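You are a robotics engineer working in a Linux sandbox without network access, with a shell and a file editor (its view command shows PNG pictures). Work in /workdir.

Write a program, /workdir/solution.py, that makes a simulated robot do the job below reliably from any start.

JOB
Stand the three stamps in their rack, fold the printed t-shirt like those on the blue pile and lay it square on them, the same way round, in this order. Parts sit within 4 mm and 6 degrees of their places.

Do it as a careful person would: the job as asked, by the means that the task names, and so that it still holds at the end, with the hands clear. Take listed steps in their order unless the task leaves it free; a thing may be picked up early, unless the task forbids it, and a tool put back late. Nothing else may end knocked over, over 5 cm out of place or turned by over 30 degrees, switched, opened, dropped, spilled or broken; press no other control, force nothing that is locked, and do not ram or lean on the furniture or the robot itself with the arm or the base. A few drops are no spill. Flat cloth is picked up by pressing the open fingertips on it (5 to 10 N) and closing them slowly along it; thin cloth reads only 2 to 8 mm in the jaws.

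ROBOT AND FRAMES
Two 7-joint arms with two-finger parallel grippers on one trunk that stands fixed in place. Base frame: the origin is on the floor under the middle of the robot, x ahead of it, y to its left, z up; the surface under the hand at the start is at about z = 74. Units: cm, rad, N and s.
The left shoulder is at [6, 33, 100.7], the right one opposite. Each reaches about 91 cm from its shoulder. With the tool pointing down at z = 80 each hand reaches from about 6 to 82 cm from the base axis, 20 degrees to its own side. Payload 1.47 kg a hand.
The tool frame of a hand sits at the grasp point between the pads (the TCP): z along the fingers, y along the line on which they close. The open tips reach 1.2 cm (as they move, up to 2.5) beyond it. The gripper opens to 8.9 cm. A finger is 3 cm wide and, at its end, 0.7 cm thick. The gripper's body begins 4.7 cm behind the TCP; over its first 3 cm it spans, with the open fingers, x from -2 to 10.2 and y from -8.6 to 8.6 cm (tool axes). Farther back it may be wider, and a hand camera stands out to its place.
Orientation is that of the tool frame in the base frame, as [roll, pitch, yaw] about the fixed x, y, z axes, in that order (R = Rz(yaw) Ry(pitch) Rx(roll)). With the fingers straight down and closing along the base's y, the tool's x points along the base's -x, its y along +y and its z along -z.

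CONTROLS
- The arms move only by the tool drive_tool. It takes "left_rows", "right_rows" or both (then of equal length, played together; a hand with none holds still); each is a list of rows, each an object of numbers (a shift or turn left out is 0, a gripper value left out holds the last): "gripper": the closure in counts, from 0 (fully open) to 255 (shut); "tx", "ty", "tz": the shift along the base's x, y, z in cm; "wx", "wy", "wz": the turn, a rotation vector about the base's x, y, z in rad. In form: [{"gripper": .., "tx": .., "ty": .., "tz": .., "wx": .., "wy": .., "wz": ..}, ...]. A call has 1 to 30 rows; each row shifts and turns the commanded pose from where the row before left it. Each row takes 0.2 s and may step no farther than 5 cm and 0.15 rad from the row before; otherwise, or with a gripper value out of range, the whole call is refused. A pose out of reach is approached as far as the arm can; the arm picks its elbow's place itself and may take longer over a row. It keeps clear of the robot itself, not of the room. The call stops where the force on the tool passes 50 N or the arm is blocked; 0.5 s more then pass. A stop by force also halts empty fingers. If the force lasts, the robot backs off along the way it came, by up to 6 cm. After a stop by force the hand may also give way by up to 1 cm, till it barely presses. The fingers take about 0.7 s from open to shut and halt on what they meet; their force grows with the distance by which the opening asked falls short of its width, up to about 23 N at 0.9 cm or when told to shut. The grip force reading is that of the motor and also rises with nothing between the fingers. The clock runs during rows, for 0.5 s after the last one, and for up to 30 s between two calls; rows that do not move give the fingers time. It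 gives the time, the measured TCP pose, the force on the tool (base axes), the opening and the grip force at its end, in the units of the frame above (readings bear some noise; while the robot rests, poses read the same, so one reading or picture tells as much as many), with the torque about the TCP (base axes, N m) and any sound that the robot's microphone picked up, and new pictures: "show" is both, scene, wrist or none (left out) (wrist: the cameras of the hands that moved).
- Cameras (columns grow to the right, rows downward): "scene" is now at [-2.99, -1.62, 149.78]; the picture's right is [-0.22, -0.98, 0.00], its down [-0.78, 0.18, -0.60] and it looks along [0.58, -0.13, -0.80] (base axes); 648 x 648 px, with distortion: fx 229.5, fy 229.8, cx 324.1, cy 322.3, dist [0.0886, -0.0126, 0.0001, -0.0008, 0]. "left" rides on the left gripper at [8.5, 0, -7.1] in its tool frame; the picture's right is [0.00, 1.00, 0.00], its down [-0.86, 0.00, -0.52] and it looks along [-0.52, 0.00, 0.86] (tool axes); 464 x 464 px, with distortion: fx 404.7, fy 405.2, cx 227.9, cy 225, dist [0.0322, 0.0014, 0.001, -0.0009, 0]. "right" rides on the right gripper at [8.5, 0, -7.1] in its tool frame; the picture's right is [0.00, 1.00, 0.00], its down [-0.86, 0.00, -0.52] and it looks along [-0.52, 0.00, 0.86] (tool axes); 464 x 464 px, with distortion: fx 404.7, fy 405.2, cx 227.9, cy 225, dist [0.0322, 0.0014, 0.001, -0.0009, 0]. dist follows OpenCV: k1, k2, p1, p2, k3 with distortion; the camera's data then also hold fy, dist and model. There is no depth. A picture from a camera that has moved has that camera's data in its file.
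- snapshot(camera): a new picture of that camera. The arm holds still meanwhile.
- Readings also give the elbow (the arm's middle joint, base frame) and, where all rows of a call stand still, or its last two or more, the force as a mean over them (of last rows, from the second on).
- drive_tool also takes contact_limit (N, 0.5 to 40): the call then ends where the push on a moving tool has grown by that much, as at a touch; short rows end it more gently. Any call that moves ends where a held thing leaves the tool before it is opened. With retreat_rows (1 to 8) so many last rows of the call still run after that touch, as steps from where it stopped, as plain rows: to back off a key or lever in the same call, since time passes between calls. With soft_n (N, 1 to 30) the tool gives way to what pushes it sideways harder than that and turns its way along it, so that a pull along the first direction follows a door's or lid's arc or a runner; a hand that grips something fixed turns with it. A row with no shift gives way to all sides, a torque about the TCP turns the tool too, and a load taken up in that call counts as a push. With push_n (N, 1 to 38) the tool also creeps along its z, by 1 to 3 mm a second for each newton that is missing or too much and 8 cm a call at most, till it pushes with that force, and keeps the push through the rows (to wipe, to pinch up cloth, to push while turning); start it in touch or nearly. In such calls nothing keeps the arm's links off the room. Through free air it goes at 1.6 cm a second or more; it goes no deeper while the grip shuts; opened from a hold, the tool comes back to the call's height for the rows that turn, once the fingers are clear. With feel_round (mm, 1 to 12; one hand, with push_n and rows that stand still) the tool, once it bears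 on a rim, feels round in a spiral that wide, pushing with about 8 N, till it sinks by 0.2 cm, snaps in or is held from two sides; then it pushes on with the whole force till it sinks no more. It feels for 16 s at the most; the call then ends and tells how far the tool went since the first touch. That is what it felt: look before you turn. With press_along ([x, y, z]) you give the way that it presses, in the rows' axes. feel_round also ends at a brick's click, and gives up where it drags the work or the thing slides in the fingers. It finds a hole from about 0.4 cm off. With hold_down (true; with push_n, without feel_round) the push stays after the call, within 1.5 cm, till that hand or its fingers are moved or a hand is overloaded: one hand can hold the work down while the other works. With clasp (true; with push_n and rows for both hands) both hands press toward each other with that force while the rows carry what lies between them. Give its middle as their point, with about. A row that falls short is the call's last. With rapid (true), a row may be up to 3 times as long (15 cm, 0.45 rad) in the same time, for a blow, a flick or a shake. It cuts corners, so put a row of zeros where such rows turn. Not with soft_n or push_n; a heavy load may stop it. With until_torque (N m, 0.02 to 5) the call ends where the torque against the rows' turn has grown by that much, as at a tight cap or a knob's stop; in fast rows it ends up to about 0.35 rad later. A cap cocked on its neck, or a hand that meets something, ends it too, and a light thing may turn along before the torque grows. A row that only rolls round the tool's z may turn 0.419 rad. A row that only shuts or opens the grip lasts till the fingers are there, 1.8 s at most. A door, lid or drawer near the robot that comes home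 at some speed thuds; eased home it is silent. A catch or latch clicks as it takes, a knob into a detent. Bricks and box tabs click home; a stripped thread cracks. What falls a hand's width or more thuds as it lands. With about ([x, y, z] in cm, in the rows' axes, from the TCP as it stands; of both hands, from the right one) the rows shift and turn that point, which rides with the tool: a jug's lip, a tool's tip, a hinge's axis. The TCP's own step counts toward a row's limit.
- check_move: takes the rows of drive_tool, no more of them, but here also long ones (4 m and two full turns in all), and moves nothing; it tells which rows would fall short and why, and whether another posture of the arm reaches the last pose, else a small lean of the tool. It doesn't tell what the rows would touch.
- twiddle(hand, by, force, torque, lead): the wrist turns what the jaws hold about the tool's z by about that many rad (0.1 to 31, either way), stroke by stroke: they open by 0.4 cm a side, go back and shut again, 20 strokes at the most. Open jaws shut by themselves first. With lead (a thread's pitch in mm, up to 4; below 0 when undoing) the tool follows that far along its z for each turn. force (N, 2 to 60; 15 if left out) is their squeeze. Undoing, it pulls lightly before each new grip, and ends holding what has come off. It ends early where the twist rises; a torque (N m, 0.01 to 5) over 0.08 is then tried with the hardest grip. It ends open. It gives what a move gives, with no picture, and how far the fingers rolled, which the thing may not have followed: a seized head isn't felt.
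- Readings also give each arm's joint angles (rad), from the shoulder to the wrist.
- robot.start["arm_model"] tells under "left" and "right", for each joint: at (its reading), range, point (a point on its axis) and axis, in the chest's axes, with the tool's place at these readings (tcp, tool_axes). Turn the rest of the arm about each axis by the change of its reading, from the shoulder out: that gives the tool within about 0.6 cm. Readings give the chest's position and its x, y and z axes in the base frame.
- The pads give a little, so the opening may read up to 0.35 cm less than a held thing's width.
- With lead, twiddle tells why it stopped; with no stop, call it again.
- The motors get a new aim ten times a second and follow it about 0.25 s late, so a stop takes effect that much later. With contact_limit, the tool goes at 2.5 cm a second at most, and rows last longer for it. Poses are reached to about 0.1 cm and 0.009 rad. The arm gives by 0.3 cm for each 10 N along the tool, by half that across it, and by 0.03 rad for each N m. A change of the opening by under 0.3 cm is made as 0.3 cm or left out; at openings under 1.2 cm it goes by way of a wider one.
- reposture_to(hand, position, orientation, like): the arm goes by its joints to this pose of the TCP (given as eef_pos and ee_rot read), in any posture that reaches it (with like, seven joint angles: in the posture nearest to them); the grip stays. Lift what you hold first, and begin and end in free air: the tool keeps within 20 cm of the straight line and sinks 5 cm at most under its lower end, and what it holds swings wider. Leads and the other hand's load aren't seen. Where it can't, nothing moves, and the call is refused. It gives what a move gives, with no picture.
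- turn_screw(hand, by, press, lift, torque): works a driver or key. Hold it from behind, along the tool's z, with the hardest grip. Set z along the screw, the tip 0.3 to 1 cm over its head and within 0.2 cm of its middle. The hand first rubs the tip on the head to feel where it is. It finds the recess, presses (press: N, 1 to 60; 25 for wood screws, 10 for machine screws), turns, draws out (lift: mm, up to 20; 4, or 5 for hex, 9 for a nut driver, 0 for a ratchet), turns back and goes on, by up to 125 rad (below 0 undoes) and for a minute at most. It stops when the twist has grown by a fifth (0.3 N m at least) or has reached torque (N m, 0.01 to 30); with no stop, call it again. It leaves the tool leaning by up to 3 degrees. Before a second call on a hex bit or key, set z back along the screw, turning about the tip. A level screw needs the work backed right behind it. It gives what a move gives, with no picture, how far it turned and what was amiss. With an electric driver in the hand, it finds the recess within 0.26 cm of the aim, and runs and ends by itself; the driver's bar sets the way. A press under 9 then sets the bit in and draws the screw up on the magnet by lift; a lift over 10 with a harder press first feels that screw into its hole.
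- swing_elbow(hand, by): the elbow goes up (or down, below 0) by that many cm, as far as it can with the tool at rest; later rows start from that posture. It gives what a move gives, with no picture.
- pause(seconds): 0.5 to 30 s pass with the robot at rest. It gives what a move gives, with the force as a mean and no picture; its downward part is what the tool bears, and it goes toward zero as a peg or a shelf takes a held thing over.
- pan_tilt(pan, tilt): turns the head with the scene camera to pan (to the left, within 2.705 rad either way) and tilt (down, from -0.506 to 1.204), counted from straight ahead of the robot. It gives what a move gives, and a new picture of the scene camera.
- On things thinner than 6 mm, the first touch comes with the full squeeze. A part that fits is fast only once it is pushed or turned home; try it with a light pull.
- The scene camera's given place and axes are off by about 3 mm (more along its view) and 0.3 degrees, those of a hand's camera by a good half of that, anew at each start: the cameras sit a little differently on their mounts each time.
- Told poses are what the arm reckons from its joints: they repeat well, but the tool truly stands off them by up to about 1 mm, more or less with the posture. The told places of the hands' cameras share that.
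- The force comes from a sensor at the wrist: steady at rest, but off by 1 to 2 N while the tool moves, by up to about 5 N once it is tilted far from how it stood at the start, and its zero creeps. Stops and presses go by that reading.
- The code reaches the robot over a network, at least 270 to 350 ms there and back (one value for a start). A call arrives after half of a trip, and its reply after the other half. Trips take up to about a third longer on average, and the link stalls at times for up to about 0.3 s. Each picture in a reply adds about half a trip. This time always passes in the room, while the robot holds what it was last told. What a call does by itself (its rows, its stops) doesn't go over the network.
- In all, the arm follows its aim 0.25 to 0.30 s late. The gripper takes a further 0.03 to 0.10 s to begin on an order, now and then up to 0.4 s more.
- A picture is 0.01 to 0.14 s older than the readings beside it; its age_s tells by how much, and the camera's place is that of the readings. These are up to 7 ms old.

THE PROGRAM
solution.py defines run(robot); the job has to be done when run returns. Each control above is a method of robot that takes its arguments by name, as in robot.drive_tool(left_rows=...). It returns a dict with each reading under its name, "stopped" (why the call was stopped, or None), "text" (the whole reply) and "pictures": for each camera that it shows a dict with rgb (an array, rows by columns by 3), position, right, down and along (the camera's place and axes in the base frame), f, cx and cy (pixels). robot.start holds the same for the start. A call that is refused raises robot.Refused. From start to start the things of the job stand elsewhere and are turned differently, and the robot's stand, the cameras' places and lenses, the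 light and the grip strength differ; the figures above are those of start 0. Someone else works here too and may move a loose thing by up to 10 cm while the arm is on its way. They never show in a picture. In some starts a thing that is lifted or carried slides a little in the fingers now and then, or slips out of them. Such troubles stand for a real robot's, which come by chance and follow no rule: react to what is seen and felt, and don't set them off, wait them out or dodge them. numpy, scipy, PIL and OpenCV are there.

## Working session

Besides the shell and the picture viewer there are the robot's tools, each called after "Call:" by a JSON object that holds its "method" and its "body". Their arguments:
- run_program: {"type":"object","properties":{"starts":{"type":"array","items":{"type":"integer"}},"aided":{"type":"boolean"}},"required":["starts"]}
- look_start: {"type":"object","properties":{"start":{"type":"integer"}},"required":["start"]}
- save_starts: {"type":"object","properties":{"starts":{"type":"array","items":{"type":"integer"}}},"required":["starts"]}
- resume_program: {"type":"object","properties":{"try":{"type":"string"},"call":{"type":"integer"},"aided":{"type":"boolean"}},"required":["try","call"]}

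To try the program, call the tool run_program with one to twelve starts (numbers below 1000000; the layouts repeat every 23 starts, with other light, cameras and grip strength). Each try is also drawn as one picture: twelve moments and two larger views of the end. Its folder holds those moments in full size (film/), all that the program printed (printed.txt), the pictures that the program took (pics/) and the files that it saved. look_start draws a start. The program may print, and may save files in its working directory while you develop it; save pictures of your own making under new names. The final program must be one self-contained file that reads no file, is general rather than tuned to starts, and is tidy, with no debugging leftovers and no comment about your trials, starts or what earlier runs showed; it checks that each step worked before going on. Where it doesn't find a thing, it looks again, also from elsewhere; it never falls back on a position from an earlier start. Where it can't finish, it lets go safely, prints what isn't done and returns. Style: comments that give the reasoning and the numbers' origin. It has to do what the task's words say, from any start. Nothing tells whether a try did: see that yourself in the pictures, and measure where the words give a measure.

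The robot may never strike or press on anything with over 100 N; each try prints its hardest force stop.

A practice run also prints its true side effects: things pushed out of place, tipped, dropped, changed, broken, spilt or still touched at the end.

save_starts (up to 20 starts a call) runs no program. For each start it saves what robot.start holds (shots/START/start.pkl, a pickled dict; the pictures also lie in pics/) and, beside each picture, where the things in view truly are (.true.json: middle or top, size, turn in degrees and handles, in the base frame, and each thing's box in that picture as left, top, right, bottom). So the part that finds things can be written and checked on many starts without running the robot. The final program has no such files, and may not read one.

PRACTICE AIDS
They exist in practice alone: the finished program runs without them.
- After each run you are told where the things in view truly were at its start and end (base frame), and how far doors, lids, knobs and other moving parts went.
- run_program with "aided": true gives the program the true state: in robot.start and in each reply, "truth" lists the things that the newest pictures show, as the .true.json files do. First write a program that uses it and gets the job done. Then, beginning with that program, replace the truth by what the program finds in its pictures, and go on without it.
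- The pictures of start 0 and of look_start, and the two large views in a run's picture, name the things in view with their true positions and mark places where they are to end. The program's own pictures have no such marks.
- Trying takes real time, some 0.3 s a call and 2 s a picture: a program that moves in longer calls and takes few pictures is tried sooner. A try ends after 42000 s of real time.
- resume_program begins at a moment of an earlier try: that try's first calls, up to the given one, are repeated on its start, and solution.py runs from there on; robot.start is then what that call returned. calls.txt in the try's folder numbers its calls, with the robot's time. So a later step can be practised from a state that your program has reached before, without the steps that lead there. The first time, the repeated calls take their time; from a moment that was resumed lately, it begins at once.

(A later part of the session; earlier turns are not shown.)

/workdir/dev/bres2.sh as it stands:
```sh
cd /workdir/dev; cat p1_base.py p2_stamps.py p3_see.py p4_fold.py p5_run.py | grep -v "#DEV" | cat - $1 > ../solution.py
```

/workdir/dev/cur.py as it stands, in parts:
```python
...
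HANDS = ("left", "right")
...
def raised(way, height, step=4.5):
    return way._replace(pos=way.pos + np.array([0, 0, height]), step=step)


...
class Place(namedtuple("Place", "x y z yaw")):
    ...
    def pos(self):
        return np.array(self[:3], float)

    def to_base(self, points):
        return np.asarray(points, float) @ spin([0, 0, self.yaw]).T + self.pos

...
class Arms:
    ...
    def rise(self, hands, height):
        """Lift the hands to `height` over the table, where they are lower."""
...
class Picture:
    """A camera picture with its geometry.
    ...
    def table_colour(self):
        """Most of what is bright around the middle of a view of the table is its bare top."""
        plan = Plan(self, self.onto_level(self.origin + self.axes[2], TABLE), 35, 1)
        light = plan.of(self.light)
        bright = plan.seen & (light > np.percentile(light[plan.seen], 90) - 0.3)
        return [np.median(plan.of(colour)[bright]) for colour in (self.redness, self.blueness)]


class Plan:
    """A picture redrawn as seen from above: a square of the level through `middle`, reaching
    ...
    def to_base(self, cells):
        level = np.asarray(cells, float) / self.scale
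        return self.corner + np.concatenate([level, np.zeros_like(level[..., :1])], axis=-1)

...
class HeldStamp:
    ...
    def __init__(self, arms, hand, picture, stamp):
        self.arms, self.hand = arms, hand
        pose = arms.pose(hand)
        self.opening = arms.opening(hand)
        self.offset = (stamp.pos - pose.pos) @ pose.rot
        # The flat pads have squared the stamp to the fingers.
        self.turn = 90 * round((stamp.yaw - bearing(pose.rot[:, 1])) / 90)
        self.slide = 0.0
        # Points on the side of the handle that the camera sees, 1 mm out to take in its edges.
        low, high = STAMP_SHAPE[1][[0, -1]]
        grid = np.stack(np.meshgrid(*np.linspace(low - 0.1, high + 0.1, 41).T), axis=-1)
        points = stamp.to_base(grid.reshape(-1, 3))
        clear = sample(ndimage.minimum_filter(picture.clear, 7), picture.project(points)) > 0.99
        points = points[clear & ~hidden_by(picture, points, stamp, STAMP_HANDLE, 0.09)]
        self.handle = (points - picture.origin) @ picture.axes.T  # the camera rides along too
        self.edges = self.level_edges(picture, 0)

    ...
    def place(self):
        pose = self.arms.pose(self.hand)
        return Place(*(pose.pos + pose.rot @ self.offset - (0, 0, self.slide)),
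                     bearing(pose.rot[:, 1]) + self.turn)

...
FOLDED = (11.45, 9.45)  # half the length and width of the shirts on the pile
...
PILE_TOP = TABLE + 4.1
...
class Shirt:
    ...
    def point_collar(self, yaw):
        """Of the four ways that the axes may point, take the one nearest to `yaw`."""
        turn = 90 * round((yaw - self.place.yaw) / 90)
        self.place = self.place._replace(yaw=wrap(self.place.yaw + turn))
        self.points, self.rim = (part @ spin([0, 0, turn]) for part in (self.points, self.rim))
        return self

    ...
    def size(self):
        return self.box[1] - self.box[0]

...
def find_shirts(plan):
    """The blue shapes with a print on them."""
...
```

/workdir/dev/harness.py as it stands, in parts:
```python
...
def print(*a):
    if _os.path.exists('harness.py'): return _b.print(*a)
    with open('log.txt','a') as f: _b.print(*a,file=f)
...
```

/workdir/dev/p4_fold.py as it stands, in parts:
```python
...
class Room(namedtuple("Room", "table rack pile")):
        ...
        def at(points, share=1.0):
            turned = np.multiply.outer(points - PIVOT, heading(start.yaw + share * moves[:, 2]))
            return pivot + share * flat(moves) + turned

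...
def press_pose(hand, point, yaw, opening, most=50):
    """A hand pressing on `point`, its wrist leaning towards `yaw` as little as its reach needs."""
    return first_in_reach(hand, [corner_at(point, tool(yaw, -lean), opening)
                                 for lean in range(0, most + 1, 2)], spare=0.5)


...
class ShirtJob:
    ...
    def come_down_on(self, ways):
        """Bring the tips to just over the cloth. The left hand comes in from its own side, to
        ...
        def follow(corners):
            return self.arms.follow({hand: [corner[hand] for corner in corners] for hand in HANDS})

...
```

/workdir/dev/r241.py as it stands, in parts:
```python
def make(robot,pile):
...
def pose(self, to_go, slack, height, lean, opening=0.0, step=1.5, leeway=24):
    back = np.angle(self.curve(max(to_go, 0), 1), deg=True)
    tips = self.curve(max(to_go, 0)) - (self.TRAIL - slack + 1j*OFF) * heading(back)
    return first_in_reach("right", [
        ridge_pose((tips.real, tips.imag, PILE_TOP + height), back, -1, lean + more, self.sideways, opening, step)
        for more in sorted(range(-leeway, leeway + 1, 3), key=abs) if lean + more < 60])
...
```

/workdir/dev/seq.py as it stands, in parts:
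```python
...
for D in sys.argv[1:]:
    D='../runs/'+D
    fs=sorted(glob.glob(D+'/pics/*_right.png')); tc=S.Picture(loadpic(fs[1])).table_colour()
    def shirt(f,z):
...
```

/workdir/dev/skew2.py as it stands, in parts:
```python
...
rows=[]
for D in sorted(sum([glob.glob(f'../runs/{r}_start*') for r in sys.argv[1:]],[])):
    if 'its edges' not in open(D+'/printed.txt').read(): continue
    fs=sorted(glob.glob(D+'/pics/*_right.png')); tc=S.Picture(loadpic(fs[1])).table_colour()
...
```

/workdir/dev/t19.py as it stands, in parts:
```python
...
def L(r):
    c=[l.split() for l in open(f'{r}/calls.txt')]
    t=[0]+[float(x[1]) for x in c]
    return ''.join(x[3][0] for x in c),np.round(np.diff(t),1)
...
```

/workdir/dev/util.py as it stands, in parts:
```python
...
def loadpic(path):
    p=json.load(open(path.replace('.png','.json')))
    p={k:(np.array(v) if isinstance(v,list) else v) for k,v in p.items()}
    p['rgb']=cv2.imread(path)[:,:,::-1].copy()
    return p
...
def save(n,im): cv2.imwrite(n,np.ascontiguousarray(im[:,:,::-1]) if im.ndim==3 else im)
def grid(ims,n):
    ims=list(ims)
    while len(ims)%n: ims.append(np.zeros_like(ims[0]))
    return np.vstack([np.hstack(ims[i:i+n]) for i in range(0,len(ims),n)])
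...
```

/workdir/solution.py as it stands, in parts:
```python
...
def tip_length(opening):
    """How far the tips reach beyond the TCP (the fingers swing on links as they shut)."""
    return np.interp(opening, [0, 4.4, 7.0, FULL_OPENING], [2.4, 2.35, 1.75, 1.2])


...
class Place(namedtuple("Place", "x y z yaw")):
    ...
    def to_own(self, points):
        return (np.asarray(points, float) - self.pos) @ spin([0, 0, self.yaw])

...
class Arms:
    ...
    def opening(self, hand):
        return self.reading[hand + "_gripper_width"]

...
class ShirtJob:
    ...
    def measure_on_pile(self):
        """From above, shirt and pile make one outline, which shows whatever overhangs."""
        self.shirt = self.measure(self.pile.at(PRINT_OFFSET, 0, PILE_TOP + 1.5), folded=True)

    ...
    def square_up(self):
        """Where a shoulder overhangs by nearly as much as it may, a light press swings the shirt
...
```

View /workdir/dev/a.png

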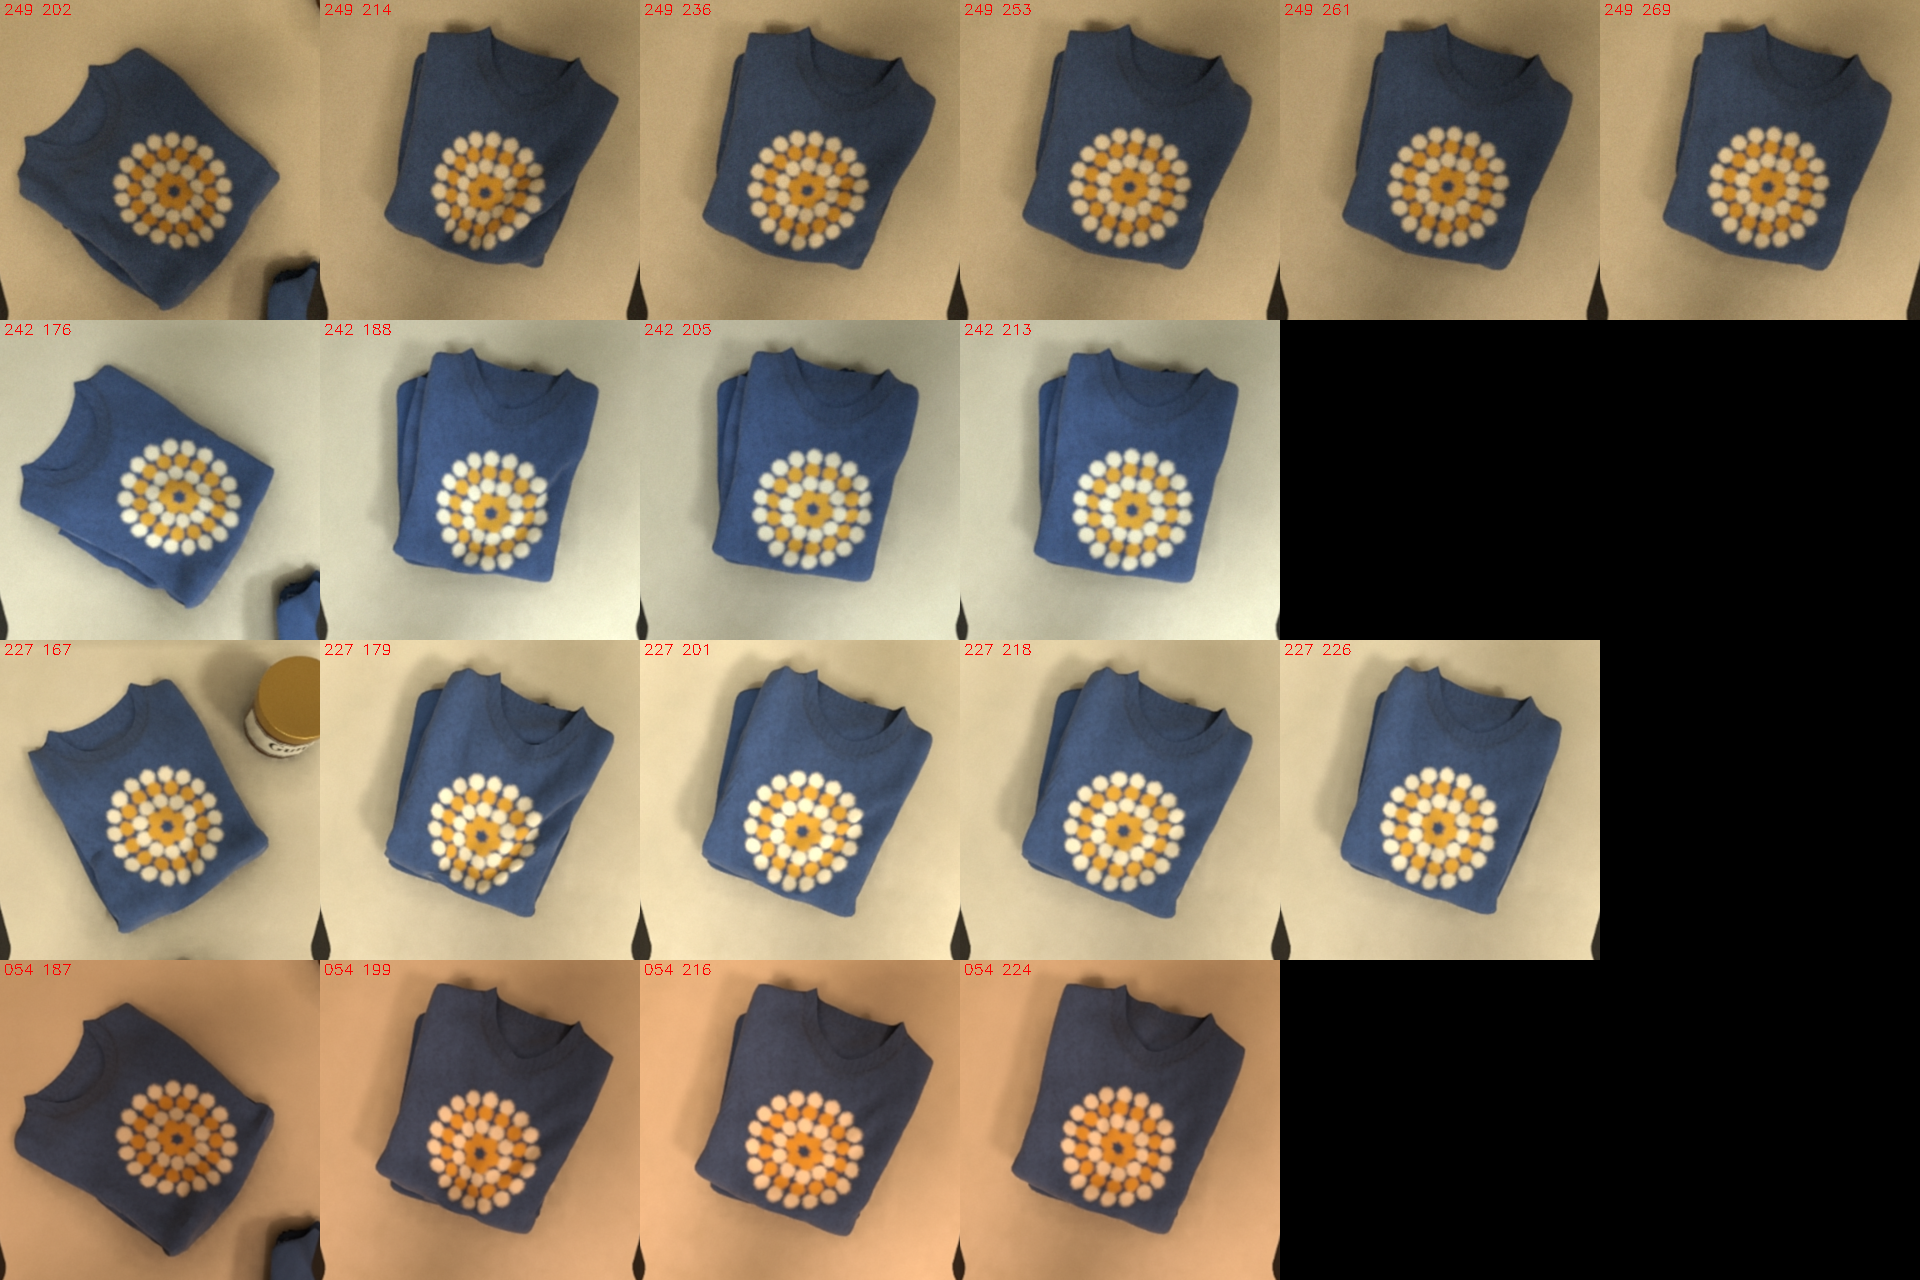

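```bash
cd /workdir/dev; cat p1_base.py
```

```text
"""Stand three stamps in their rack, then fold the t-shirt and lay it on its pile.

Lengths are in cm, angles in degrees and forces in N, all in the robot's base frame.
"""
from collections import namedtuple
from functools import cached_property, partial
from itertools import product

import cv2
import numpy as np
from scipy import ndimage
from scipy.interpolate import CubicHermiteSpline
from scipy.spatial.transform import Rotation

# ------------------------------------------------------------------------------ robot

HANDS = ("left", "right")
TABLE = 74.0
TABLE_WIDTH = 140.0
SHOULDER = {"left": np.array([6, 33, 100.7]), "right": np.array([6, -33, 100.7])}
MIRROR = {"left": -1, "right": 1}  # the arms' joints count in mirrored senses
FULL_OPENING = 8.9
CAMERA_ON_TOOL = np.array([8.5, 0, -7.1])
CAMERA_SLANT = 31.0  # between a hand camera's view and the fingers

# From the arm model: the wrist's middle lies 24.7 cm behind the TCP and 7.6 cm off the
# tool's axis, and upper arm and forearm add up to 64.9 cm, of which 2 are kept in hand.
WRIST_BEHIND, WRIST_ASIDE, MAX_STRETCH = 24.7, 7.6, 62.9


class Trouble(Exception):
    """A step failed and could not be put right."""


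class Mishap(Trouble):
    """A step was broken off, but may work after a fresh look."""


# One corner of a hand's path. The hand gets there in rows of at most `step` cm, while its
# fingers go to `opening` (None: they stay).
Waypoint = namedtuple("Waypoint", "pos rot opening step", defaults=(None, 4.5))


def spin(vector):
    """The rotation matrix of a rotation vector."""
    return Rotation.from_rotvec(vector, degrees=True).as_matrix()


def wrap(angle, period=360):
    """The angle of least size that equals `angle` up to whole periods."""
    return (angle + period / 2) % period - period / 2


def bearing(vector):
    return np.degrees(np.arctan2(vector[1], vector[0]))


def flat(points):
    """Points as complex numbers x + iy, which makes turning many of them a product."""
    points = np.asarray(points, float)
    return points[..., 0] + 1j * points[..., 1]


def heading(yaw):
    return np.exp(1j * np.radians(yaw))


def tool(yaw, lean=0.0):
    """Fingers down, the camera looking towards `yaw`; `lean` swings the tips that way."""
    return spin([0, 0, yaw]) @ spin([0, -lean, 0]) @ np.diag([-1.0, 1.0, -1.0])


def parked(hand):
    """High and to the side, where a hand hides nothing on the table from the head camera."""
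    y, yaw = {"left": (36, 90), "right": (-48, -90)}[hand]
    return Waypoint(np.array([36.0, y, 116.0]), tool(yaw))


def tip_length(opening):
    """How far the tips reach beyond the TCP (the fingers swing on links as they shut)."""
    return np.interp(opening, [0, 4.4, 7.0, FULL_OPENING], [2.4, 2.35, 1.75, 1.2])


def tips_at(point, rot, opening=0.0, step=4.5):
    """The waypoint that brings the middle between the fingertips to `point`."""
    return Waypoint(np.asarray(point) - tip_length(opening) * rot[:, 2], rot, opening, step)


def raised(way, height, step=4.5):
    return way._replace(pos=way.pos + np.array([0, 0, height]), step=step)


def stretch(hand, way):
    """The least distance from shoulder to wrist that a pose needs."""
    arm = way.pos - WRIST_BEHIND * way.rot[:, 2] - SHOULDER[hand]
    along = arm @ way.rot[:, 2]
    return np.hypot(along, np.linalg.norm(arm - along * way.rot[:, 2]) - WRIST_ASIDE)


def first_in_reach(hand, ways, spare=0.0):
    """The first of some poses that the arm reaches, or else the nearest."""
    return min(ways, key=lambda way: max(stretch(hand, way), MAX_STRETCH - spare))


def drawn_in(hand, way):
    """A waypoint in free air, moved level towards the shoulder until it is in easy reach."""
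    inward = (SHOULDER[hand] - way.pos) * (1, 1, 0)
    excess = max(0.0, stretch(hand, way) - MAX_STRETCH + 1)
    return way._replace(pos=way.pos + 1.2 * excess * inward / np.linalg.norm(inward))


def wrist_roll(hand, way):
    """The last joint's angle with the elbow up. It ends at 175 either way, which is where
    the hand camera faces the shoulder."""
    yaw = bearing(way.rot[:, 1]) - 90
    return wrap(MIRROR[hand] * (bearing(way.pos - SHOULDER[hand]) - yaw) - 180)


class Place(namedtuple("Place", "x y z yaw")):
    """Where a thing stands: the origin of its own axes and its turn about the vertical."""

    @property
    def pos(self):
        return np.array(self[:3], float)

    def to_base(self, points):
        return np.asarray(points, float) @ spin([0, 0, self.yaw]).T + self.pos

    def to_own(self, points):
        return (np.asarray(points, float) - self.pos) @ spin([0, 0, self.yaw])

    def shifted(self, by):
        return Place(*(self.pos + by), self.yaw)

    def at(self, x, y, z, turn=0.0):
        """The place at its own x and y, on the level z."""
        return Place(*self.to_base((x, y, 0))[:2], z, self.yaw + turn)


class Arms:
    """Moves the hands through waypoints and keeps the latest readings."""

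    def __init__(self, robot):
        self.robot = robot
        self.reading = dict(robot.start, pictures={})  # a hand may start beside the table
        self.table_colour = {}  # as each camera sees it

    def pose(self, hand):
        rot = Rotation.from_euler("xyz", self.reading[hand + "_ee_rot"]).as_matrix()
        return Waypoint(np.array(self.reading[hand + "_eef_pos"]), rot)

    def opening(self, hand):
        return self.reading[hand + "_gripper_width"]

    def picture(self, camera):
        """The picture that came with the last move if it is unused, else a new one."""
        data = self.reading.get("pictures", {}).pop(camera, None)
        if data is None:
            data = self.robot.snapshot(camera=camera)["pictures"][camera]
        if camera not in self.table_colour:
            self.table_colour[camera] = Picture(data).table_colour()
        picture = Picture(data, self.table_colour[camera])
        if camera in HANDS:
            picture.hide_fingers(self.pose(camera), self.opening(camera))
        return picture

    def rows(self, paths, split=True):
        """Rows that take each hand from where it is through its path, all in step."""
        rows = {hand + "_rows": [] for hand in paths}
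        at = {hand: self.pose(hand) for hand in paths}
        for ways in zip(*paths.values()):
            legs, count = {}, 1
            for hand, way in zip(paths, ways):
                shift = way.pos - at[hand].pos
                turn = Rotation.from_matrix(way.rot @ at[hand].rot.T).as_rotvec()
                legs[hand], at[hand] = np.r_[shift, turn], way
                if split:  # a row may turn by 0.15 rad at most
                    need = max(np.linalg.norm(shift) / way.step, np.linalg.norm(turn) / 0.14)
                    count = max(count, int(np.ceil(need)))
            for hand, way in zip(paths, ways):
                row = dict(zip(("tx", "ty", "tz", "wx", "wy", "wz"),
                               (legs[hand] / count).tolist()))
                if way.opening is not None:
                    row["gripper"] = int(round(255 * (1 - way.opening / FULL_OPENING)))
                rows[hand + "_rows"] += [row] * count
        return rows

    def can_follow(self, paths):
        reply = self.robot.check_move(**self.rows(paths, split=False))
        return "would fall short" not in reply["text"]

    def follow(self, paths, show=None, **options):
        """Drive along {hand: [waypoints]}. False if something stopped the move."""
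        rows = self.rows(paths)
        count = len(next(iter(rows.values())))
        for first in range(0, count, 30):
            if show and first + 30 >= count:
                options["show"] = show
            part = {name: some[first:first + 30] for name, some in rows.items()}
            self.reading = self.robot.drive_tool(**part, **options)
            if self.reading["stopped"]:
                return False
        return True

    def move(self, hand, *ways, **options):
        return self.follow({hand: ways}, **options)

    def is_at(self, hand, way, within=0.6):
        now = self.pose(hand)
        turn = Rotation.from_matrix(way.rot @ now.rot.T).magnitude()
        return np.linalg.norm(way.pos - now.pos) < within and turn < 0.05

    def set_fingers(self, hands, opening, **options):
        self.follow({hand: [self.pose(hand)._replace(opening=opening)] * 2 for hand in hands},
                    **options)

    def open_wide(self, hand):
        """Wide open, the fingers hide least from the hand's camera."""
        if self.opening(hand) < FULL_OPENING - 0.5:
            self.set_fingers([hand], FULL_OPENING)

    def swing(self, hand, way):
        """Go through free air by the joints, to the posture with the elbow up. That keeps
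        the elbows off the wall and off each other, and the joints away from their ends.
        False if the pose is not reached."""
        like = [np.radians(MIRROR[hand] * bearing(way.pos - SHOULDER[hand])),
                0.3, 0.0, 1.7, 0.0, 1.2, np.radians(wrist_roll(hand, way))]
        try:
            self.reading = self.robot.reposture_to(
                hand=hand, position=[float(value) for value in way.pos],
                orientation=Rotation.from_matrix(way.rot).as_euler("xyz").tolist(),
                like=[float(angle) for angle in like])
        except self.robot.Refused:
            if not self.can_follow({hand: [way]}):
                return False
            self.move(hand, way)
        if way.opening is not None and abs(way.opening - self.opening(hand)) > 0.3:
            self.set_fingers([hand], way.opening)
        return self.is_at(hand, way)

    def rise(self, hands, height):
        """Lift the hands to `height` over the table, where they are lower."""
        lacks = {hand: TABLE + height - self.pose(hand).pos[2] for hand in hands}
        paths = {hand: [raised(self.pose(hand), min(lack, 5)),
                        drawn_in(hand, raised(self.pose(hand), lack))]
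                 for hand, lack in lacks.items() if lack > 1}
        if paths:
            self.follow(paths)

    def travel(self, hand, way):
        """A swing may sag by 5 cm, so it starts from a height where that hits nothing. From a
        twisted posture there may be no direct one; the hand then goes by its parking place."""
        self.rise([hand], 16)
        if self.swing(hand, way):
            return
        self.rise([hand], 25)
        self.swing(hand, parked(hand))
        if not self.swing(hand, way):
            raise Trouble(f"the {hand} hand cannot get to {np.round(way.pos)}")

    def park(self, hand):
        if not self.is_at(hand, parked(hand)):
            self.travel(hand, parked(hand))

    def withdraw(self):
        """Lower whatever is still held until it touches, let go of it, and park the hands."""
        holding = [hand for hand in HANDS
                   if self.reading[hand + "_gripper_force"] > 5 and self.opening(hand) > 0.15]
        if holding:
            down = max(self.pose(hand).pos[2] for hand in holding) - TABLE
            self.follow({hand: [raised(self.pose(hand), -down, step=0.5)] for hand in holding},
                        contact_limit=4)
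            self.set_fingers(holding, min(max(map(self.opening, holding)) + 2, FULL_OPENING))
        for hand in HANDS:
            self.park(hand)

    def look_down(self, hand, point, distance, yaw):
        """A hand picture of `point` from `distance` away: from straight above if the arm
        gets there, else from as little aslant towards the shoulder as it needs."""
        outward = bearing(point - SHOULDER[hand])
        for slant in range(0, 50, 5):
            tilt = spin(spin([0, 0, outward]) @ [0, -slant, 0])
            rot = tilt @ tool(yaw, -CAMERA_SLANT)
            way = Waypoint(point + distance * tilt[:, 2] - rot @ CAMERA_ON_TOOL, rot)
            if stretch(hand, way) < MAX_STRETCH - 1:
                break
        self.travel(hand, way)
        return self.picture(hand)


# ---------------------------------------------------------------------------- pictures

def box_corners(half_x, half_y, low, high):
    return np.array(list(product((-half_x, half_x), (-half_y, half_y), (low, high))), float)


def fill_hull(image, pixels, value=1):
    """Paint the convex hull of some points, to a sixteenth of a pixel."""
    hull = cv2.convexHull(np.round(np.clip(pixels, -5000, 5000) * 16).astype(np.int32))
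    cv2.fillConvexPoly(image, hull, value, shift=4)


def sample(image, pixels):
    """The image's values at (column, row) positions; 0 outside it."""
    return ndimage.map_coordinates(image, [pixels[..., 1], pixels[..., 0]], order=1)


class Picture:
    """A camera picture with its geometry.

    Colours are log ratios, taken against the bare table's in the same camera, so that
    neither shade nor colour cast matters. Against the table, wood is redder (red over green)
    by 0.2 to 0.3 and the cloth bluer (blue over red) by 0.75; the limits lie halfway.
    """

    def __init__(self, data, table_colour=(0.0, 0.0)):
        self.origin = np.array(data["position"], float)
        self.axes = np.array([data["right"], data["down"], data["along"]], float)
        self.focal = np.array([data["f"], data.get("fy", data["f"])])
        self.centre = np.array([data["cx"], data["cy"]])
        self.distortion = data.get("dist", np.zeros(5))
        rgb = np.asarray(data["rgb"], np.float32)
        self.light = np.log(rgb.mean(axis=2) + 4)
        red, green, blue = cv2.split(np.log(cv2.GaussianBlur(rgb, (0, 0), 0.8) + 4))
        self.redness = red - green - table_colour[0]
        self.blueness = blue - red - table_colour[1]
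        self.clear = np.ones(self.light.shape, np.float32)  # 0 where a finger is in the way

    def project(self, points):
        local = (np.asarray(points, float) - self.origin) @ self.axes.T
        depth = np.maximum(local[..., 2], 0.1)
        # The lens model bends back far outside the picture, so stop short of that.
        x, y = (np.clip(local[..., axis] / depth, -1.6, 1.6) for axis in (0, 1))
        k1, k2, p1, p2, k3 = self.distortion
        r2 = x * x + y * y
        gain = 1 + r2 * (k1 + r2 * (k2 + r2 * k3))
        bent = np.stack([x * gain + 2 * p1 * x * y + p2 * (r2 + 2 * x * x),
                         y * gain + 2 * p2 * x * y + p1 * (r2 + 2 * y * y)], axis=-1)
        return bent * self.focal + self.centre

    def onto_level(self, points, z):
        """Where the lines of sight through `points` meet the level z."""
        rays = np.asarray(points, float) - self.origin
        return self.origin + rays * (z - self.origin[2]) / rays[..., 2:]

    def hide_fingers(self, pose, opening):
        """Mask each finger: 3 cm wide, 0.7 cm thick at its tip, thicker towards its links."""
        tip, inner = tip_length(opening), opening / 2 - 0.1
        sections = ((tip + 0.1, 1.4, 1.0), (tip - 1.2, 1.7, 1.6), (tip - 6.5, 2.0, 4.5))
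        for side in (-1, 1):
            corners = [(x, side * y, z) for z, half, thick in sections
                       for x in (-half, half) for y in (inner, inner + thick)]
            fill_hull(self.clear, self.project(corners @ pose.rot.T + pose.pos), 0)

    @cached_property
    def slopes(self):
        """Slopes (across, down) of lightness and redness. The broad slopes are taken off,
        because shadows have soft edges and things sharp ones."""
        return [[ndimage.gaussian_filter(image, 1.1, order=order)
                 - ndimage.gaussian_filter(image, 4.0, order=order) for order in ((0, 1), (1, 0))]
                for image in (self.light, 2 * self.redness)]

    def edge_strength(self, pixels, along):
        """From 0 to 1, for edges in the directions `along`. It levels off at steps of more
        than about a fifth, so that no single strong edge rules a fit."""
        power = sum((sample(across, pixels) * along[:, 1] - sample(down, pixels) * along[:, 0]) ** 2
                    for across, down in self.slopes)
        return power ** 0.75 / (power ** 0.75 + 0.045 ** 1.5)

    def table_colour(self):
        """Most of what is bright around the middle of a view of the table is its bare top."""
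        plan = Plan(self, self.onto_level(self.origin + self.axes[2], TABLE), 35, 1)
        light = plan.of(self.light)
        bright = plan.seen & (light > np.percentile(light[plan.seen], 90) - 0.3)
        return [np.median(plan.of(colour)[bright]) for colour in (self.redness, self.blueness)]


class Plan:
    """A picture redrawn as seen from above: a square of the level through `middle`, reaching
    `radius` to each side, with `scale` cells per cm. Columns run along x, rows along y."""

    def __init__(self, picture, middle, radius, scale):
        self.picture, self.scale = picture, scale
        self.corner = np.asarray(middle, float) - (radius, radius, 0)
        cells = np.arange(int(2 * radius * scale) + 1)
        self.points = self.to_base(np.stack(np.meshgrid(cells, cells), axis=-1))
        self.pixels = picture.project(self.points)
        self.seen = self.of(picture.clear) > 0.99

    def of(self, image):
        return sample(image, self.pixels)

    def to_base(self, cells):
        level = np.asarray(cells, float) / self.scale
        return self.corner + np.concatenate([level, np.zeros_like(level[..., :1])], axis=-1)

    def to_cells(self, points):
        """The cells behind `points`, as the camera sees them."""
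        level = self.picture.onto_level(points, self.corner[2])
        return (level - self.corner)[..., :2] * self.scale

    def bare(self):
        """The table's own colour."""
        red, blue = (ndimage.median_filter(self.of(colour), 3)
                     for colour in (self.picture.redness, self.picture.blueness))
        return self.seen & (np.abs(red) < 0.05) & (np.abs(blue + 0.02) < 0.09)

    def wood(self):
        return self.seen & (self.of(self.picture.redness) > 0.12)

    def cloth(self):
        """The white arms are as blue as the cloth's blurred edge, but fully blue only where they
        are burnt out, and the cloth is never much more than half that bright."""
        blue = self.of(self.picture.blueness * (self.picture.light < np.log(200))) * self.seen
        return (blue > 0.36) & ndimage.binary_dilation(blue > 0.55, iterations=self.scale + 1)

    def silhouette(self, place, shape):
        """The cells hidden by a thing. Its shape is a list of convex parts, given by corners."""
        image = np.zeros(self.seen.shape, np.uint8)
        for corners in shape:
            fill_hull(image, self.to_cells(place.to_base(corners)))
        return image > 0

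    def grown(self, mask, by):
        """The mask widened by `by` cm all round."""
        return ndimage.distance_transform_edt(~mask) <= by * self.scale


class Table(namedtuple("Table", "front right left")):
    """The table's edges: x of the front one, y of the two sides."""

    def holds(self, points):
        x, y = points[..., 0], points[..., 1]
        return (x > self.front) & (y > self.right) & (y < self.left)


def find_table(picture):
    plan = Plan(picture, (60, -15, TABLE), 100, 2)
    labels, _ = ndimage.label(ndimage.binary_opening(plan.bare(), iterations=2))
    ahead = labels[np.linalg.norm(plan.points[..., :2] - (60, -15), axis=-1) < 45]
    if not ahead.any():
        return None
    x, y, _ = plan.points[labels == np.bincount(ahead[ahead > 0]).argmax()].T
    # The top's front face has the same colour; seen from the head it adds about 1.3 cm.
    front = np.percentile(x[np.abs(y + 15) < 40], 0.3) + 1.3
    # The walls have much the table's colour. Only the front right corner shows against the
    # floor, so the left edge goes by the table's width.
    right = y[(x > front) & (x < front + 8)].min()
    return Table(front, right, right + TABLE_WIDTH)
```

```bash
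cd /workdir/dev; cat > pileof.py <<'E'
import sys
from util import *
import cur as S
for D in sys.argv[1:]:
    D='../runs/'+D
    fs=sorted(glob.glob(D+'/pics/*_right.png')); tc=S.Picture(loadpic(fs[1])).table_colour()
    def shirt(f,z):
        p=loadpic(f); P=S.Picture(p,tc); P.clear[280:,:75]=0; P.clear[280:,-85:]=0
        aim=p['position']+(z-p['position'][2])/p['along'][2]*p['along']
        return min(S.find_shirts(S.Plan(P,aim,42,6)),key=lambda s:np.linalg.norm(s.place.pos-aim))
    pile=shirt(fs[1],S.PILE_TOP).point_collar(0).centre
    last=loadpic(fs[-1])['position']; on=[f for f in fs[-7:] if np.linalg.norm(loadpic(f)['position']-last)<.3]
    pk=shirt(fs[fs.index(on[0])-1],76).point_collar(pile.yaw+35)
    snaps=[l.split()[0] for l in open(D+'/calls.txt') if 'snapshot' in l]
    print(D,'pile',tuple(round(float(v),2) for v in pile),'packet',tuple(round(float(v),2) for v in pk.centre),round(pk.size[0],1),'snapshots',snaps[-len(on)-1:])
E
python pileof.py 091_start249 091_start242 081_start227 088_start241
```

```text
../runs/091_start249 pile (67.66, -65.69, 78.1, -12.25) packet (89.15, -46.26, 76.0, 47.75) 23.6 snapshots ['169', '180', '202', '219', '227', '235']
../runs/091_start242 pile (68.13, -69.66, 78.1, -2.75) packet (88.97, -47.92, 76.0, 57.5) 23.3 snapshots ['145', '156', '173', '181']
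../runs/081_start227 pile (62.39, -48.52, 78.1, -14.25) packet (91.99, -40.23, 76.0, 28.75) 23.1 snapshots ['137', '148', '170', '187', '195']
../runs/088_start241 pile (70.17, -69.25, 78.1, -5.75) packet (88.6, -46.06, 76.0, 71.75) 23.1 snapshots ['167', '178', '200', '208']
```

```bash
cd /workdir/dev; sed -n '1,10p' r241.py > sq_head.py; cat sq_head.py | tail -3; cat >> sq_head.py <<'E'
PILES={249:(67.66,-65.69,78.1,-12.25),242:(68.13,-69.66,78.1,-2.75),227:(62.39,-48.52,78.1,-14.25),241:(70.17,-69.25,78.1,-5.75)}
def logged(arms,job):
    f=arms.follow
    def ff(paths,**o):
        r=f(paths,**o); p=arms.pose('right'); tip=p.pos+tip_length(arms.opening('right'))*p.rot[:,2]
        print('  ',o.get('push_n'),'tip',np.round(job.pile.to_own(tip),2),'lean %.0f'%np.degrees(np.arccos(-p.rot[2,2])),'F',np.round(arms.reading['right_wrist_force'],1),'t',arms.reading['t'])
        return r
    arms.follow=ff
E
cat sq_head.py > sq1.py; cat >> sq1.py <<'E'
def run(robot):
    arms,job=make(robot,PILES[249]); job.measure_on_pile(); logged(arms,job)
    job.square_up()
E
sh bres2.sh sq1.py; python -c "import ast;ast.parse(open('../solution.py').read())"
```

```text
        o=job.outline; s=o[o[:,0]>5,1]
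        print('print',np.round(job.pile.to_own(job.shirt.place.pos)[:2],1),'w %.1f'%job.shirt.print_width(job.pile.yaw-22),'shoulders %.1f %.1f'%(s.min(),s.max()),'neck/mid/hems y',np.round(job.pile.to_own([t['neck'],t['centre'],*t['own_corners'][:2]])[:,1],1))
    job.measure_on_pile=mm
```

Call:
{"method": "resume_program", "body": {"try": "091_start249", "call": 219, "aided": true}}

```text
start 249: the program crashed; ended at 578 s after 0 calls; force stops 0; side effects: none; picture: runs/092_start249/film.png
truly, at the start (base frame, cm): stamp rack middle [60.5, 28.7, 75.0], turned 131.0 degrees; carved stamp middle [49.3, 2.3, 76.3], turned 140.0 degrees; carved stamp middle [71.6, 10.0, 76.3], turned -158.0 degrees; carved stamp middle [67.9, -2.6, 76.3], turned 103.0 degrees; printed t-shirt middle [70.1, -25.0, 74.2], its own corners (two of the hem, then the upper outer ends) [[47.0, -8.3, 74.2], [47.0, -41.6, 74.2], [81.6, -50.2, 74.3], [81.6, 0.2, 74.3]], the middle of its top edge [90.4, -25.0, 74.2], 100% lying open
truly, at the end (base frame, cm): stamp rack middle [60.0, 28.7, 75.0], turned 131.0 degrees; carved stamp middle [60.2, 28.7, 77.3], turned 131.0 degrees; carved stamp middle [55.4, 24.6, 77.3], turned 132.0 degrees; carved stamp middle [64.8, 32.8, 77.3], turned 130.0 degrees; printed t-shirt middle [67.0, -66.8, 79.1], its own corners (two of the hem, then the upper outer ends) [[75.1, -64.7, 79.1], [73.2, -72.9, 79.1], [74.4, -65.4, 79.2], [71.3, -72.2, 79.6]], the middle of its top edge [77.9, -70.7, 78.3], 31% lying open; folded blue t-shirt middle [67.8, -65.5, 77.1], turned -102.0 degrees; folded blue t-shirt middle [68.6, -66.8, 75.0], turned -104.0 degrees
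Traceback (most recent call last):
  File "solution.py", line 1852, in run
    arms,job=make(robot,PILES[249]); job.measure_on_pile(); logged(arms,job)
    ^^^^^^^^
TypeError: cannot unpack non-iterable NoneType object
```

```bash
cd /workdir/dev; sed -i 's/^    job.measure_on_pile=mm$/    job.measure_on_pile=mm\n    return arms,job/' sq_head.py sq1.py; sh bres2.sh sq1.py; tail -22 ../solution.py | head -12 | cut -c1-100
```

```text
def make(robot,pile):
    arms=Arms(robot); job=ShirtJob(arms,None,None); job.pile=Place(*pile); job.check_unmoved=lambda:
    m=job.measure_on_pile
    def mm():
        m(); t=[t for t in robot.snapshot(camera='right').get('truth',[]) if 'printed' in t['name']]
        o=job.outline; s=o[o[:,0]>5,1]
        print('print',np.round(job.pile.to_own(job.shirt.place.pos)[:2],1),'w %.1f'%job.shirt.print_
    job.measure_on_pile=mm
    return arms,job
PILES={249:(67.66,-65.69,78.1,-12.25),242:(68.13,-69.66,78.1,-2.75),227:(62.39,-48.52,78.1,-14.25),2
```

Call:
{"method": "resume_program", "body": {"try": "091_start249", "call": 219, "aided": true}}

```text
start 249: the program ran to its end; ended at 612 s after 21 calls; force stops 0; side effects: none; picture: runs/093_start249/film.png
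truly, at the start (base frame, cm): stamp rack middle [60.5, 28.7, 75.0], turned 131.0 degrees; carved stamp middle [49.3, 2.3, 76.3], turned 140.0 degrees; carved stamp middle [71.6, 10.0, 76.3], turned -158.0 degrees; carved stamp middle [67.9, -2.6, 76.3], turned 103.0 degrees; printed t-shirt middle [70.1, -25.0, 74.2], its own corners (two of the hem, then the upper outer ends) [[47.0, -8.3, 74.2], [47.0, -41.6, 74.2], [81.6, -50.2, 74.3], [81.6, 0.2, 74.3]], the middle of its top edge [90.4, -25.0, 74.2], 100% lying open
truly, at the end (base frame, cm): stamp rack middle [60.0, 28.7, 75.0], turned 131.0 degrees; carved stamp middle [60.2, 28.7, 77.3], turned 131.0 degrees; carved stamp middle [55.4, 24.6, 77.3], turned 132.0 degrees; carved stamp middle [64.8, 32.8, 77.3], turned 130.0 degrees; printed t-shirt middle [67.0, -66.8, 79.1], its own corners (two of the hem, then the upper outer ends) [[75.2, -64.6, 79.1], [73.2, -72.9, 79.1], [74.4, -65.3, 79.2], [71.4, -72.1, 79.6]], the middle of its top edge [78.1, -70.6, 78.3], 31% lying open; folded blue t-shirt middle [67.8, -65.5, 77.1], turned -102.0 degrees; folded blue t-shirt middle [68.6, -66.8, 75.0], turned -104.0 degrees
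print [-4.  -1.6] w 12.3 shoulders -12.1 8.7 neck/mid/hems y [-2.7 -1.2  2.5 -5.9]
   None tip [ 1.76  0.61 14.04] lean 10 F [0.3 0.1 0.2] t 583.7
   None tip [4.01 0.01 2.39] lean 10 F [0.5 0.  0.3] t 585.6
   2 tip [3.83 1.76 1.57] lean 8 F [ 0.6 -0.5  1.1] t 589.3
   None tip [ 2.24  2.19 10.05] lean 8 F [ 0.4 -0.1  1.1] t 590.9
   None tip [ 2.11  2.17 10.75] lean 8 F [ 0.4 -0.1  0.2] t 592.6
print [-3.9 -1.5] w 12.2 shoulders -12.0 8.7 neck/mid/hems y [-2.6 -1.2  2.6 -5.9]
   None tip [ 1.78  0.65 13.98] lean 10 F [0.5 0.  0.4] t 598.8
   None tip [ 4.   -0.06  2.5 ] lean 10 F [0.5 0.  0.5] t 600.7
   2 tip [3.88 1.81 1.59] lean 8 F [ 0.3 -0.6  0.9] t 604.4
   None tip [2.2  2.19 9.81] lean 8 F [0.6 0.2 0.6] t 606.7
   None tip [ 2.08  2.2  10.68] lean 8 F [0.5 0.2 0.3] t 609.1
print [-4.  -1.4] w 12.2 shoulders -11.9 8.7 neck/mid/hems y [-2.6 -1.2  2.7 -5.9]
```

```bash
cd /workdir/dev; cat sq_head.py > sq2.py; cat >> sq2.py <<'E'
def swing(arms,job,sign,press,wait,x=13,turns=9):
    hinges=[job.pile.at(-9,0,PILE_TOP+1.8,sign*t) for t in range(turns)]
    path=[press_pose('right',h.to_base((x,0,0)),h.yaw+180,6) for h in hinges]
    job.come_down_on({'right':path[0]})
    arms.follow({'right':[arms.pose('right')]*wait},push_n=press,press_along=[0,0,-1])
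    arms.follow({'right':[raised(w,arms.pose('right').pos[2]-path[0].pos[2],1.9) for w in path]},push_n=press,press_along=[0,0,-1])
    arms.rise(HANDS,16); job.measure_on_pile()
E
cp sq2.py sq2h.py; cat >> sq2.py <<'E'
def run(robot):
    arms,job=make(robot,PILES[249]); job.measure_on_pile(); logged(arms,job)
    swing(arms,job,1,3,12); swing(arms,job,1,3,12)
E
sh bres2.sh sq2.py
```

```text
(no output)
```

Call:
{"method": "resume_program", "body": {"try": "091_start249", "call": 219, "aided": true}}

```text
start 249: the program ran to its end; ended at 623 s after 23 calls; force stops 0; side effects: none; picture: runs/094_start249/film.png
truly, at the start (base frame, cm): stamp rack middle [60.5, 28.7, 75.0], turned 131.0 degrees; carved stamp middle [49.3, 2.3, 76.3], turned 140.0 degrees; carved stamp middle [71.6, 10.0, 76.3], turned -158.0 degrees; carved stamp middle [67.9, -2.6, 76.3], turned 103.0 degrees; printed t-shirt middle [70.1, -25.0, 74.2], its own corners (two of the hem, then the upper outer ends) [[47.0, -8.3, 74.2], [47.0, -41.6, 74.2], [81.6, -50.2, 74.3], [81.6, 0.2, 74.3]], the middle of its top edge [90.4, -25.0, 74.2], 100% lying open
truly, at the end (base frame, cm): stamp rack middle [60.0, 28.7, 75.0], turned 131.0 degrees; carved stamp middle [60.2, 28.7, 77.3], turned 131.0 degrees; carved stamp middle [55.4, 24.6, 77.3], turned 132.0 degrees; carved stamp middle [64.8, 32.8, 77.3], turned 130.0 degrees; printed t-shirt middle [67.2, -66.0, 79.2], its own corners (two of the hem, then the upper outer ends) [[75.3, -64.0, 79.0], [73.4, -72.7, 79.1], [74.5, -64.9, 79.1], [72.2, -70.6, 79.3]], the middle of its top edge [78.8, -67.8, 78.3], 31% lying open; folded blue t-shirt middle [67.8, -65.5, 77.1], turned -102.0 degrees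; folded blue t-shirt middle [68.6, -66.8, 75.0], turned -104.0 degrees
print [-4.  -1.6] w 12.3 shoulders -12.1 8.7 neck/mid/hems y [-2.7 -1.2  2.5 -5.9]
   None tip [ 1.77  0.6  13.99] lean 10 F [0.4 0.  0.4] t 585.4
   None tip [ 4.01 -0.    2.47] lean 10 F [0.3 0.2 0.6] t 587.2
   3 tip [ 4.02 -0.05  1.44] lean 10 F [ 0.6 -0.2  2.2] t 590.7
   3 tip [3.89 1.8  1.27] lean 8 F [-0.1 -1.7  2.9] t 593.4
   None tip [2.04 2.31 9.61] lean 8 F [0.4 0.  0.3] t 595.7
   None tip [ 1.94  2.28 10.61] lean 8 F [0.3 0.1 0.5] t 598.0
print [-3.8 -1. ] w 12.1 shoulders -11.3 8.9 neck/mid/hems y [-1.3 -0.8  3.1 -5.6]
   None tip [ 1.77  0.65 14.05] lean 10 F [ 0.3 -0.1  0.2] t 606.6
   None tip [ 3.99 -0.03  2.45] lean 10 F [0.4 0.  0. ] t 608.5
   3 tip [ 4.01 -0.1   1.38] lean 10 F [ 0.1 -0.2  2.8] t 612.0
   3 tip [3.78 1.83 1.24] lean 8 F [ 0.5 -1.7  2.7] t 614.6
   None tip [2.19 2.26 9.73] lean 8 F [0.5 0.  0.3] t 616.9
   None tip [ 2.07  2.28 10.58] lean 8 F [0.4 0.  0.3] t 619.4
print [-3.8 -0.3] w 12.1 shoulders -10.9 10.4 neck/mid/hems y [ 0.3 -0.4  3.3 -5.6]
```

```bash
cd /workdir/dev; cat > pr.py <<'E'
import sys
from util import *
ims=[]
for D in sys.argv[1:]:
    fs=sorted(glob.glob('../runs/'+D+'*/pics/*_right.png'))
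    keep=[];last=-9
    for f in fs:
        n=int(f.split('/')[-1][:3])
        if n-last>1: keep.append(f)
        last=n
    row=[]
    for f in keep[-5:]:
        im=loadpic(f)['rgb'][60:380,70:390].copy(); cv2.putText(im,D+' '+f[-13:-10],(3,14),0,.5,(255,0,0),1); row.append(im)
    while len(row)<5: row.append(row[0]*0)
    ims+=row
save('a.png',grid(ims,5))
E
python pr.py 094
```

```text
(no output)
```

View /workdir/dev/a.png

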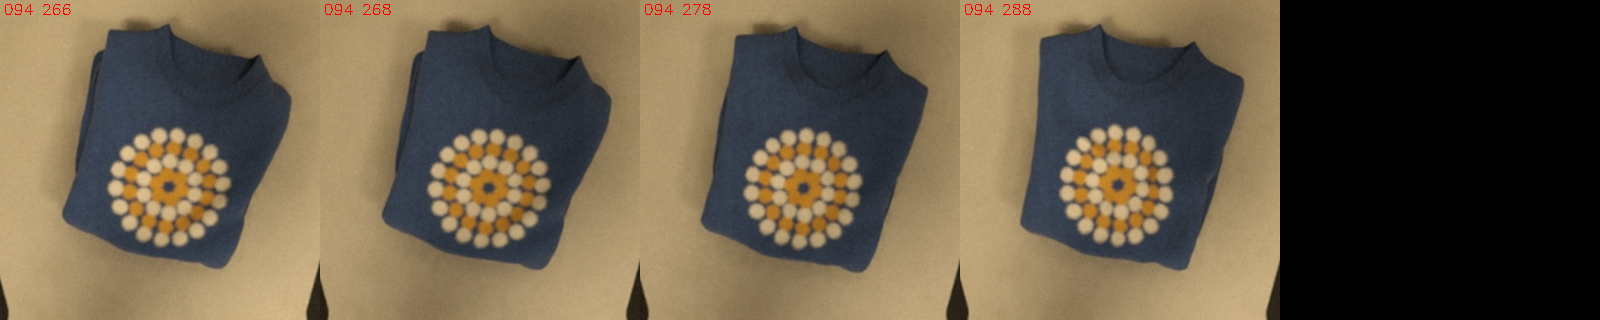

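```bash
cd /workdir/dev; cat > fin.py <<'E'
import sys
from util import *
import cur as S
rows=[]
for D in sorted(sum([glob.glob(f'../runs/{r}_start*') for r in sys.argv[1:]],[])):
    if 'its edges' not in open(D+'/printed.txt').read(): continue
    fs=sorted(glob.glob(D+'/pics/*_right.png')); tc=S.Picture(loadpic(fs[1])).table_colour()
    def shirt(f,z):
        p=loadpic(f); P=S.Picture(p,tc); P.clear[280:,:75]=0; P.clear[280:,-85:]=0
        aim=p['position']+(z-p['position'][2])/p['along'][2]*p['along']
        return min(S.find_shirts(S.Plan(P,aim,42,6)),key=lambda s:np.linalg.norm(s.place.pos-aim))
    pile=shirt(fs[1],S.PILE_TOP).point_collar(0).centre
    sh=shirt(fs[-1],79.6).point_collar(0); o=pile.to_own(sh.place.to_base(sh.rim)); s=o[o[:,0]>3,1]
    if not len(s): continue
    rows.append((abs(s).max()-S.FOLDED[1],(s.min()+s.max())/2,pile.to_own(sh.place.pos)[1],D,fs[-1]))
rows.sort(reverse=True); print(len(rows),S.FOLDED,np.round([r[0] for r in rows],1))
ims=[]
for r in rows[:18]:
    im=loadpic(r[4])['rgb'][70:370,80:380].copy(); cv2.putText(im,'%s o%.1f m%.1f p%.1f'%(r[3][8:].replace('start',''),*r[:3]),(3,14),0,.5,(255,0,0),1); ims.append(im)
save('a.png',grid(ims,6))
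E
python fin.py 070 071 078 079 081 088 091
```

```text
82 (11.45, 9.45) [ 2.8  2.4  2.   1.9  1.9  1.8  1.7  1.6  1.6  1.5  1.5  1.5  1.4  1.4
  1.3  1.2  1.1  1.1  1.   1.   1.   0.9  0.9  0.9  0.9  0.9  0.8  0.8
  0.8  0.8  0.8  0.8  0.8  0.8  0.8  0.7  0.7  0.7  0.6  0.6  0.6  0.6
  0.6  0.6  0.6  0.6  0.5  0.5  0.5  0.5  0.5  0.4  0.4  0.4  0.3  0.3
  0.3  0.3  0.3  0.3  0.3  0.3  0.3  0.2  0.2  0.2  0.2  0.2  0.1  0.1
  0.1  0.1  0.1  0.1  0.1 -0.1 -0.1 -0.1 -0.1 -0.3 -0.4 -0.5]
```

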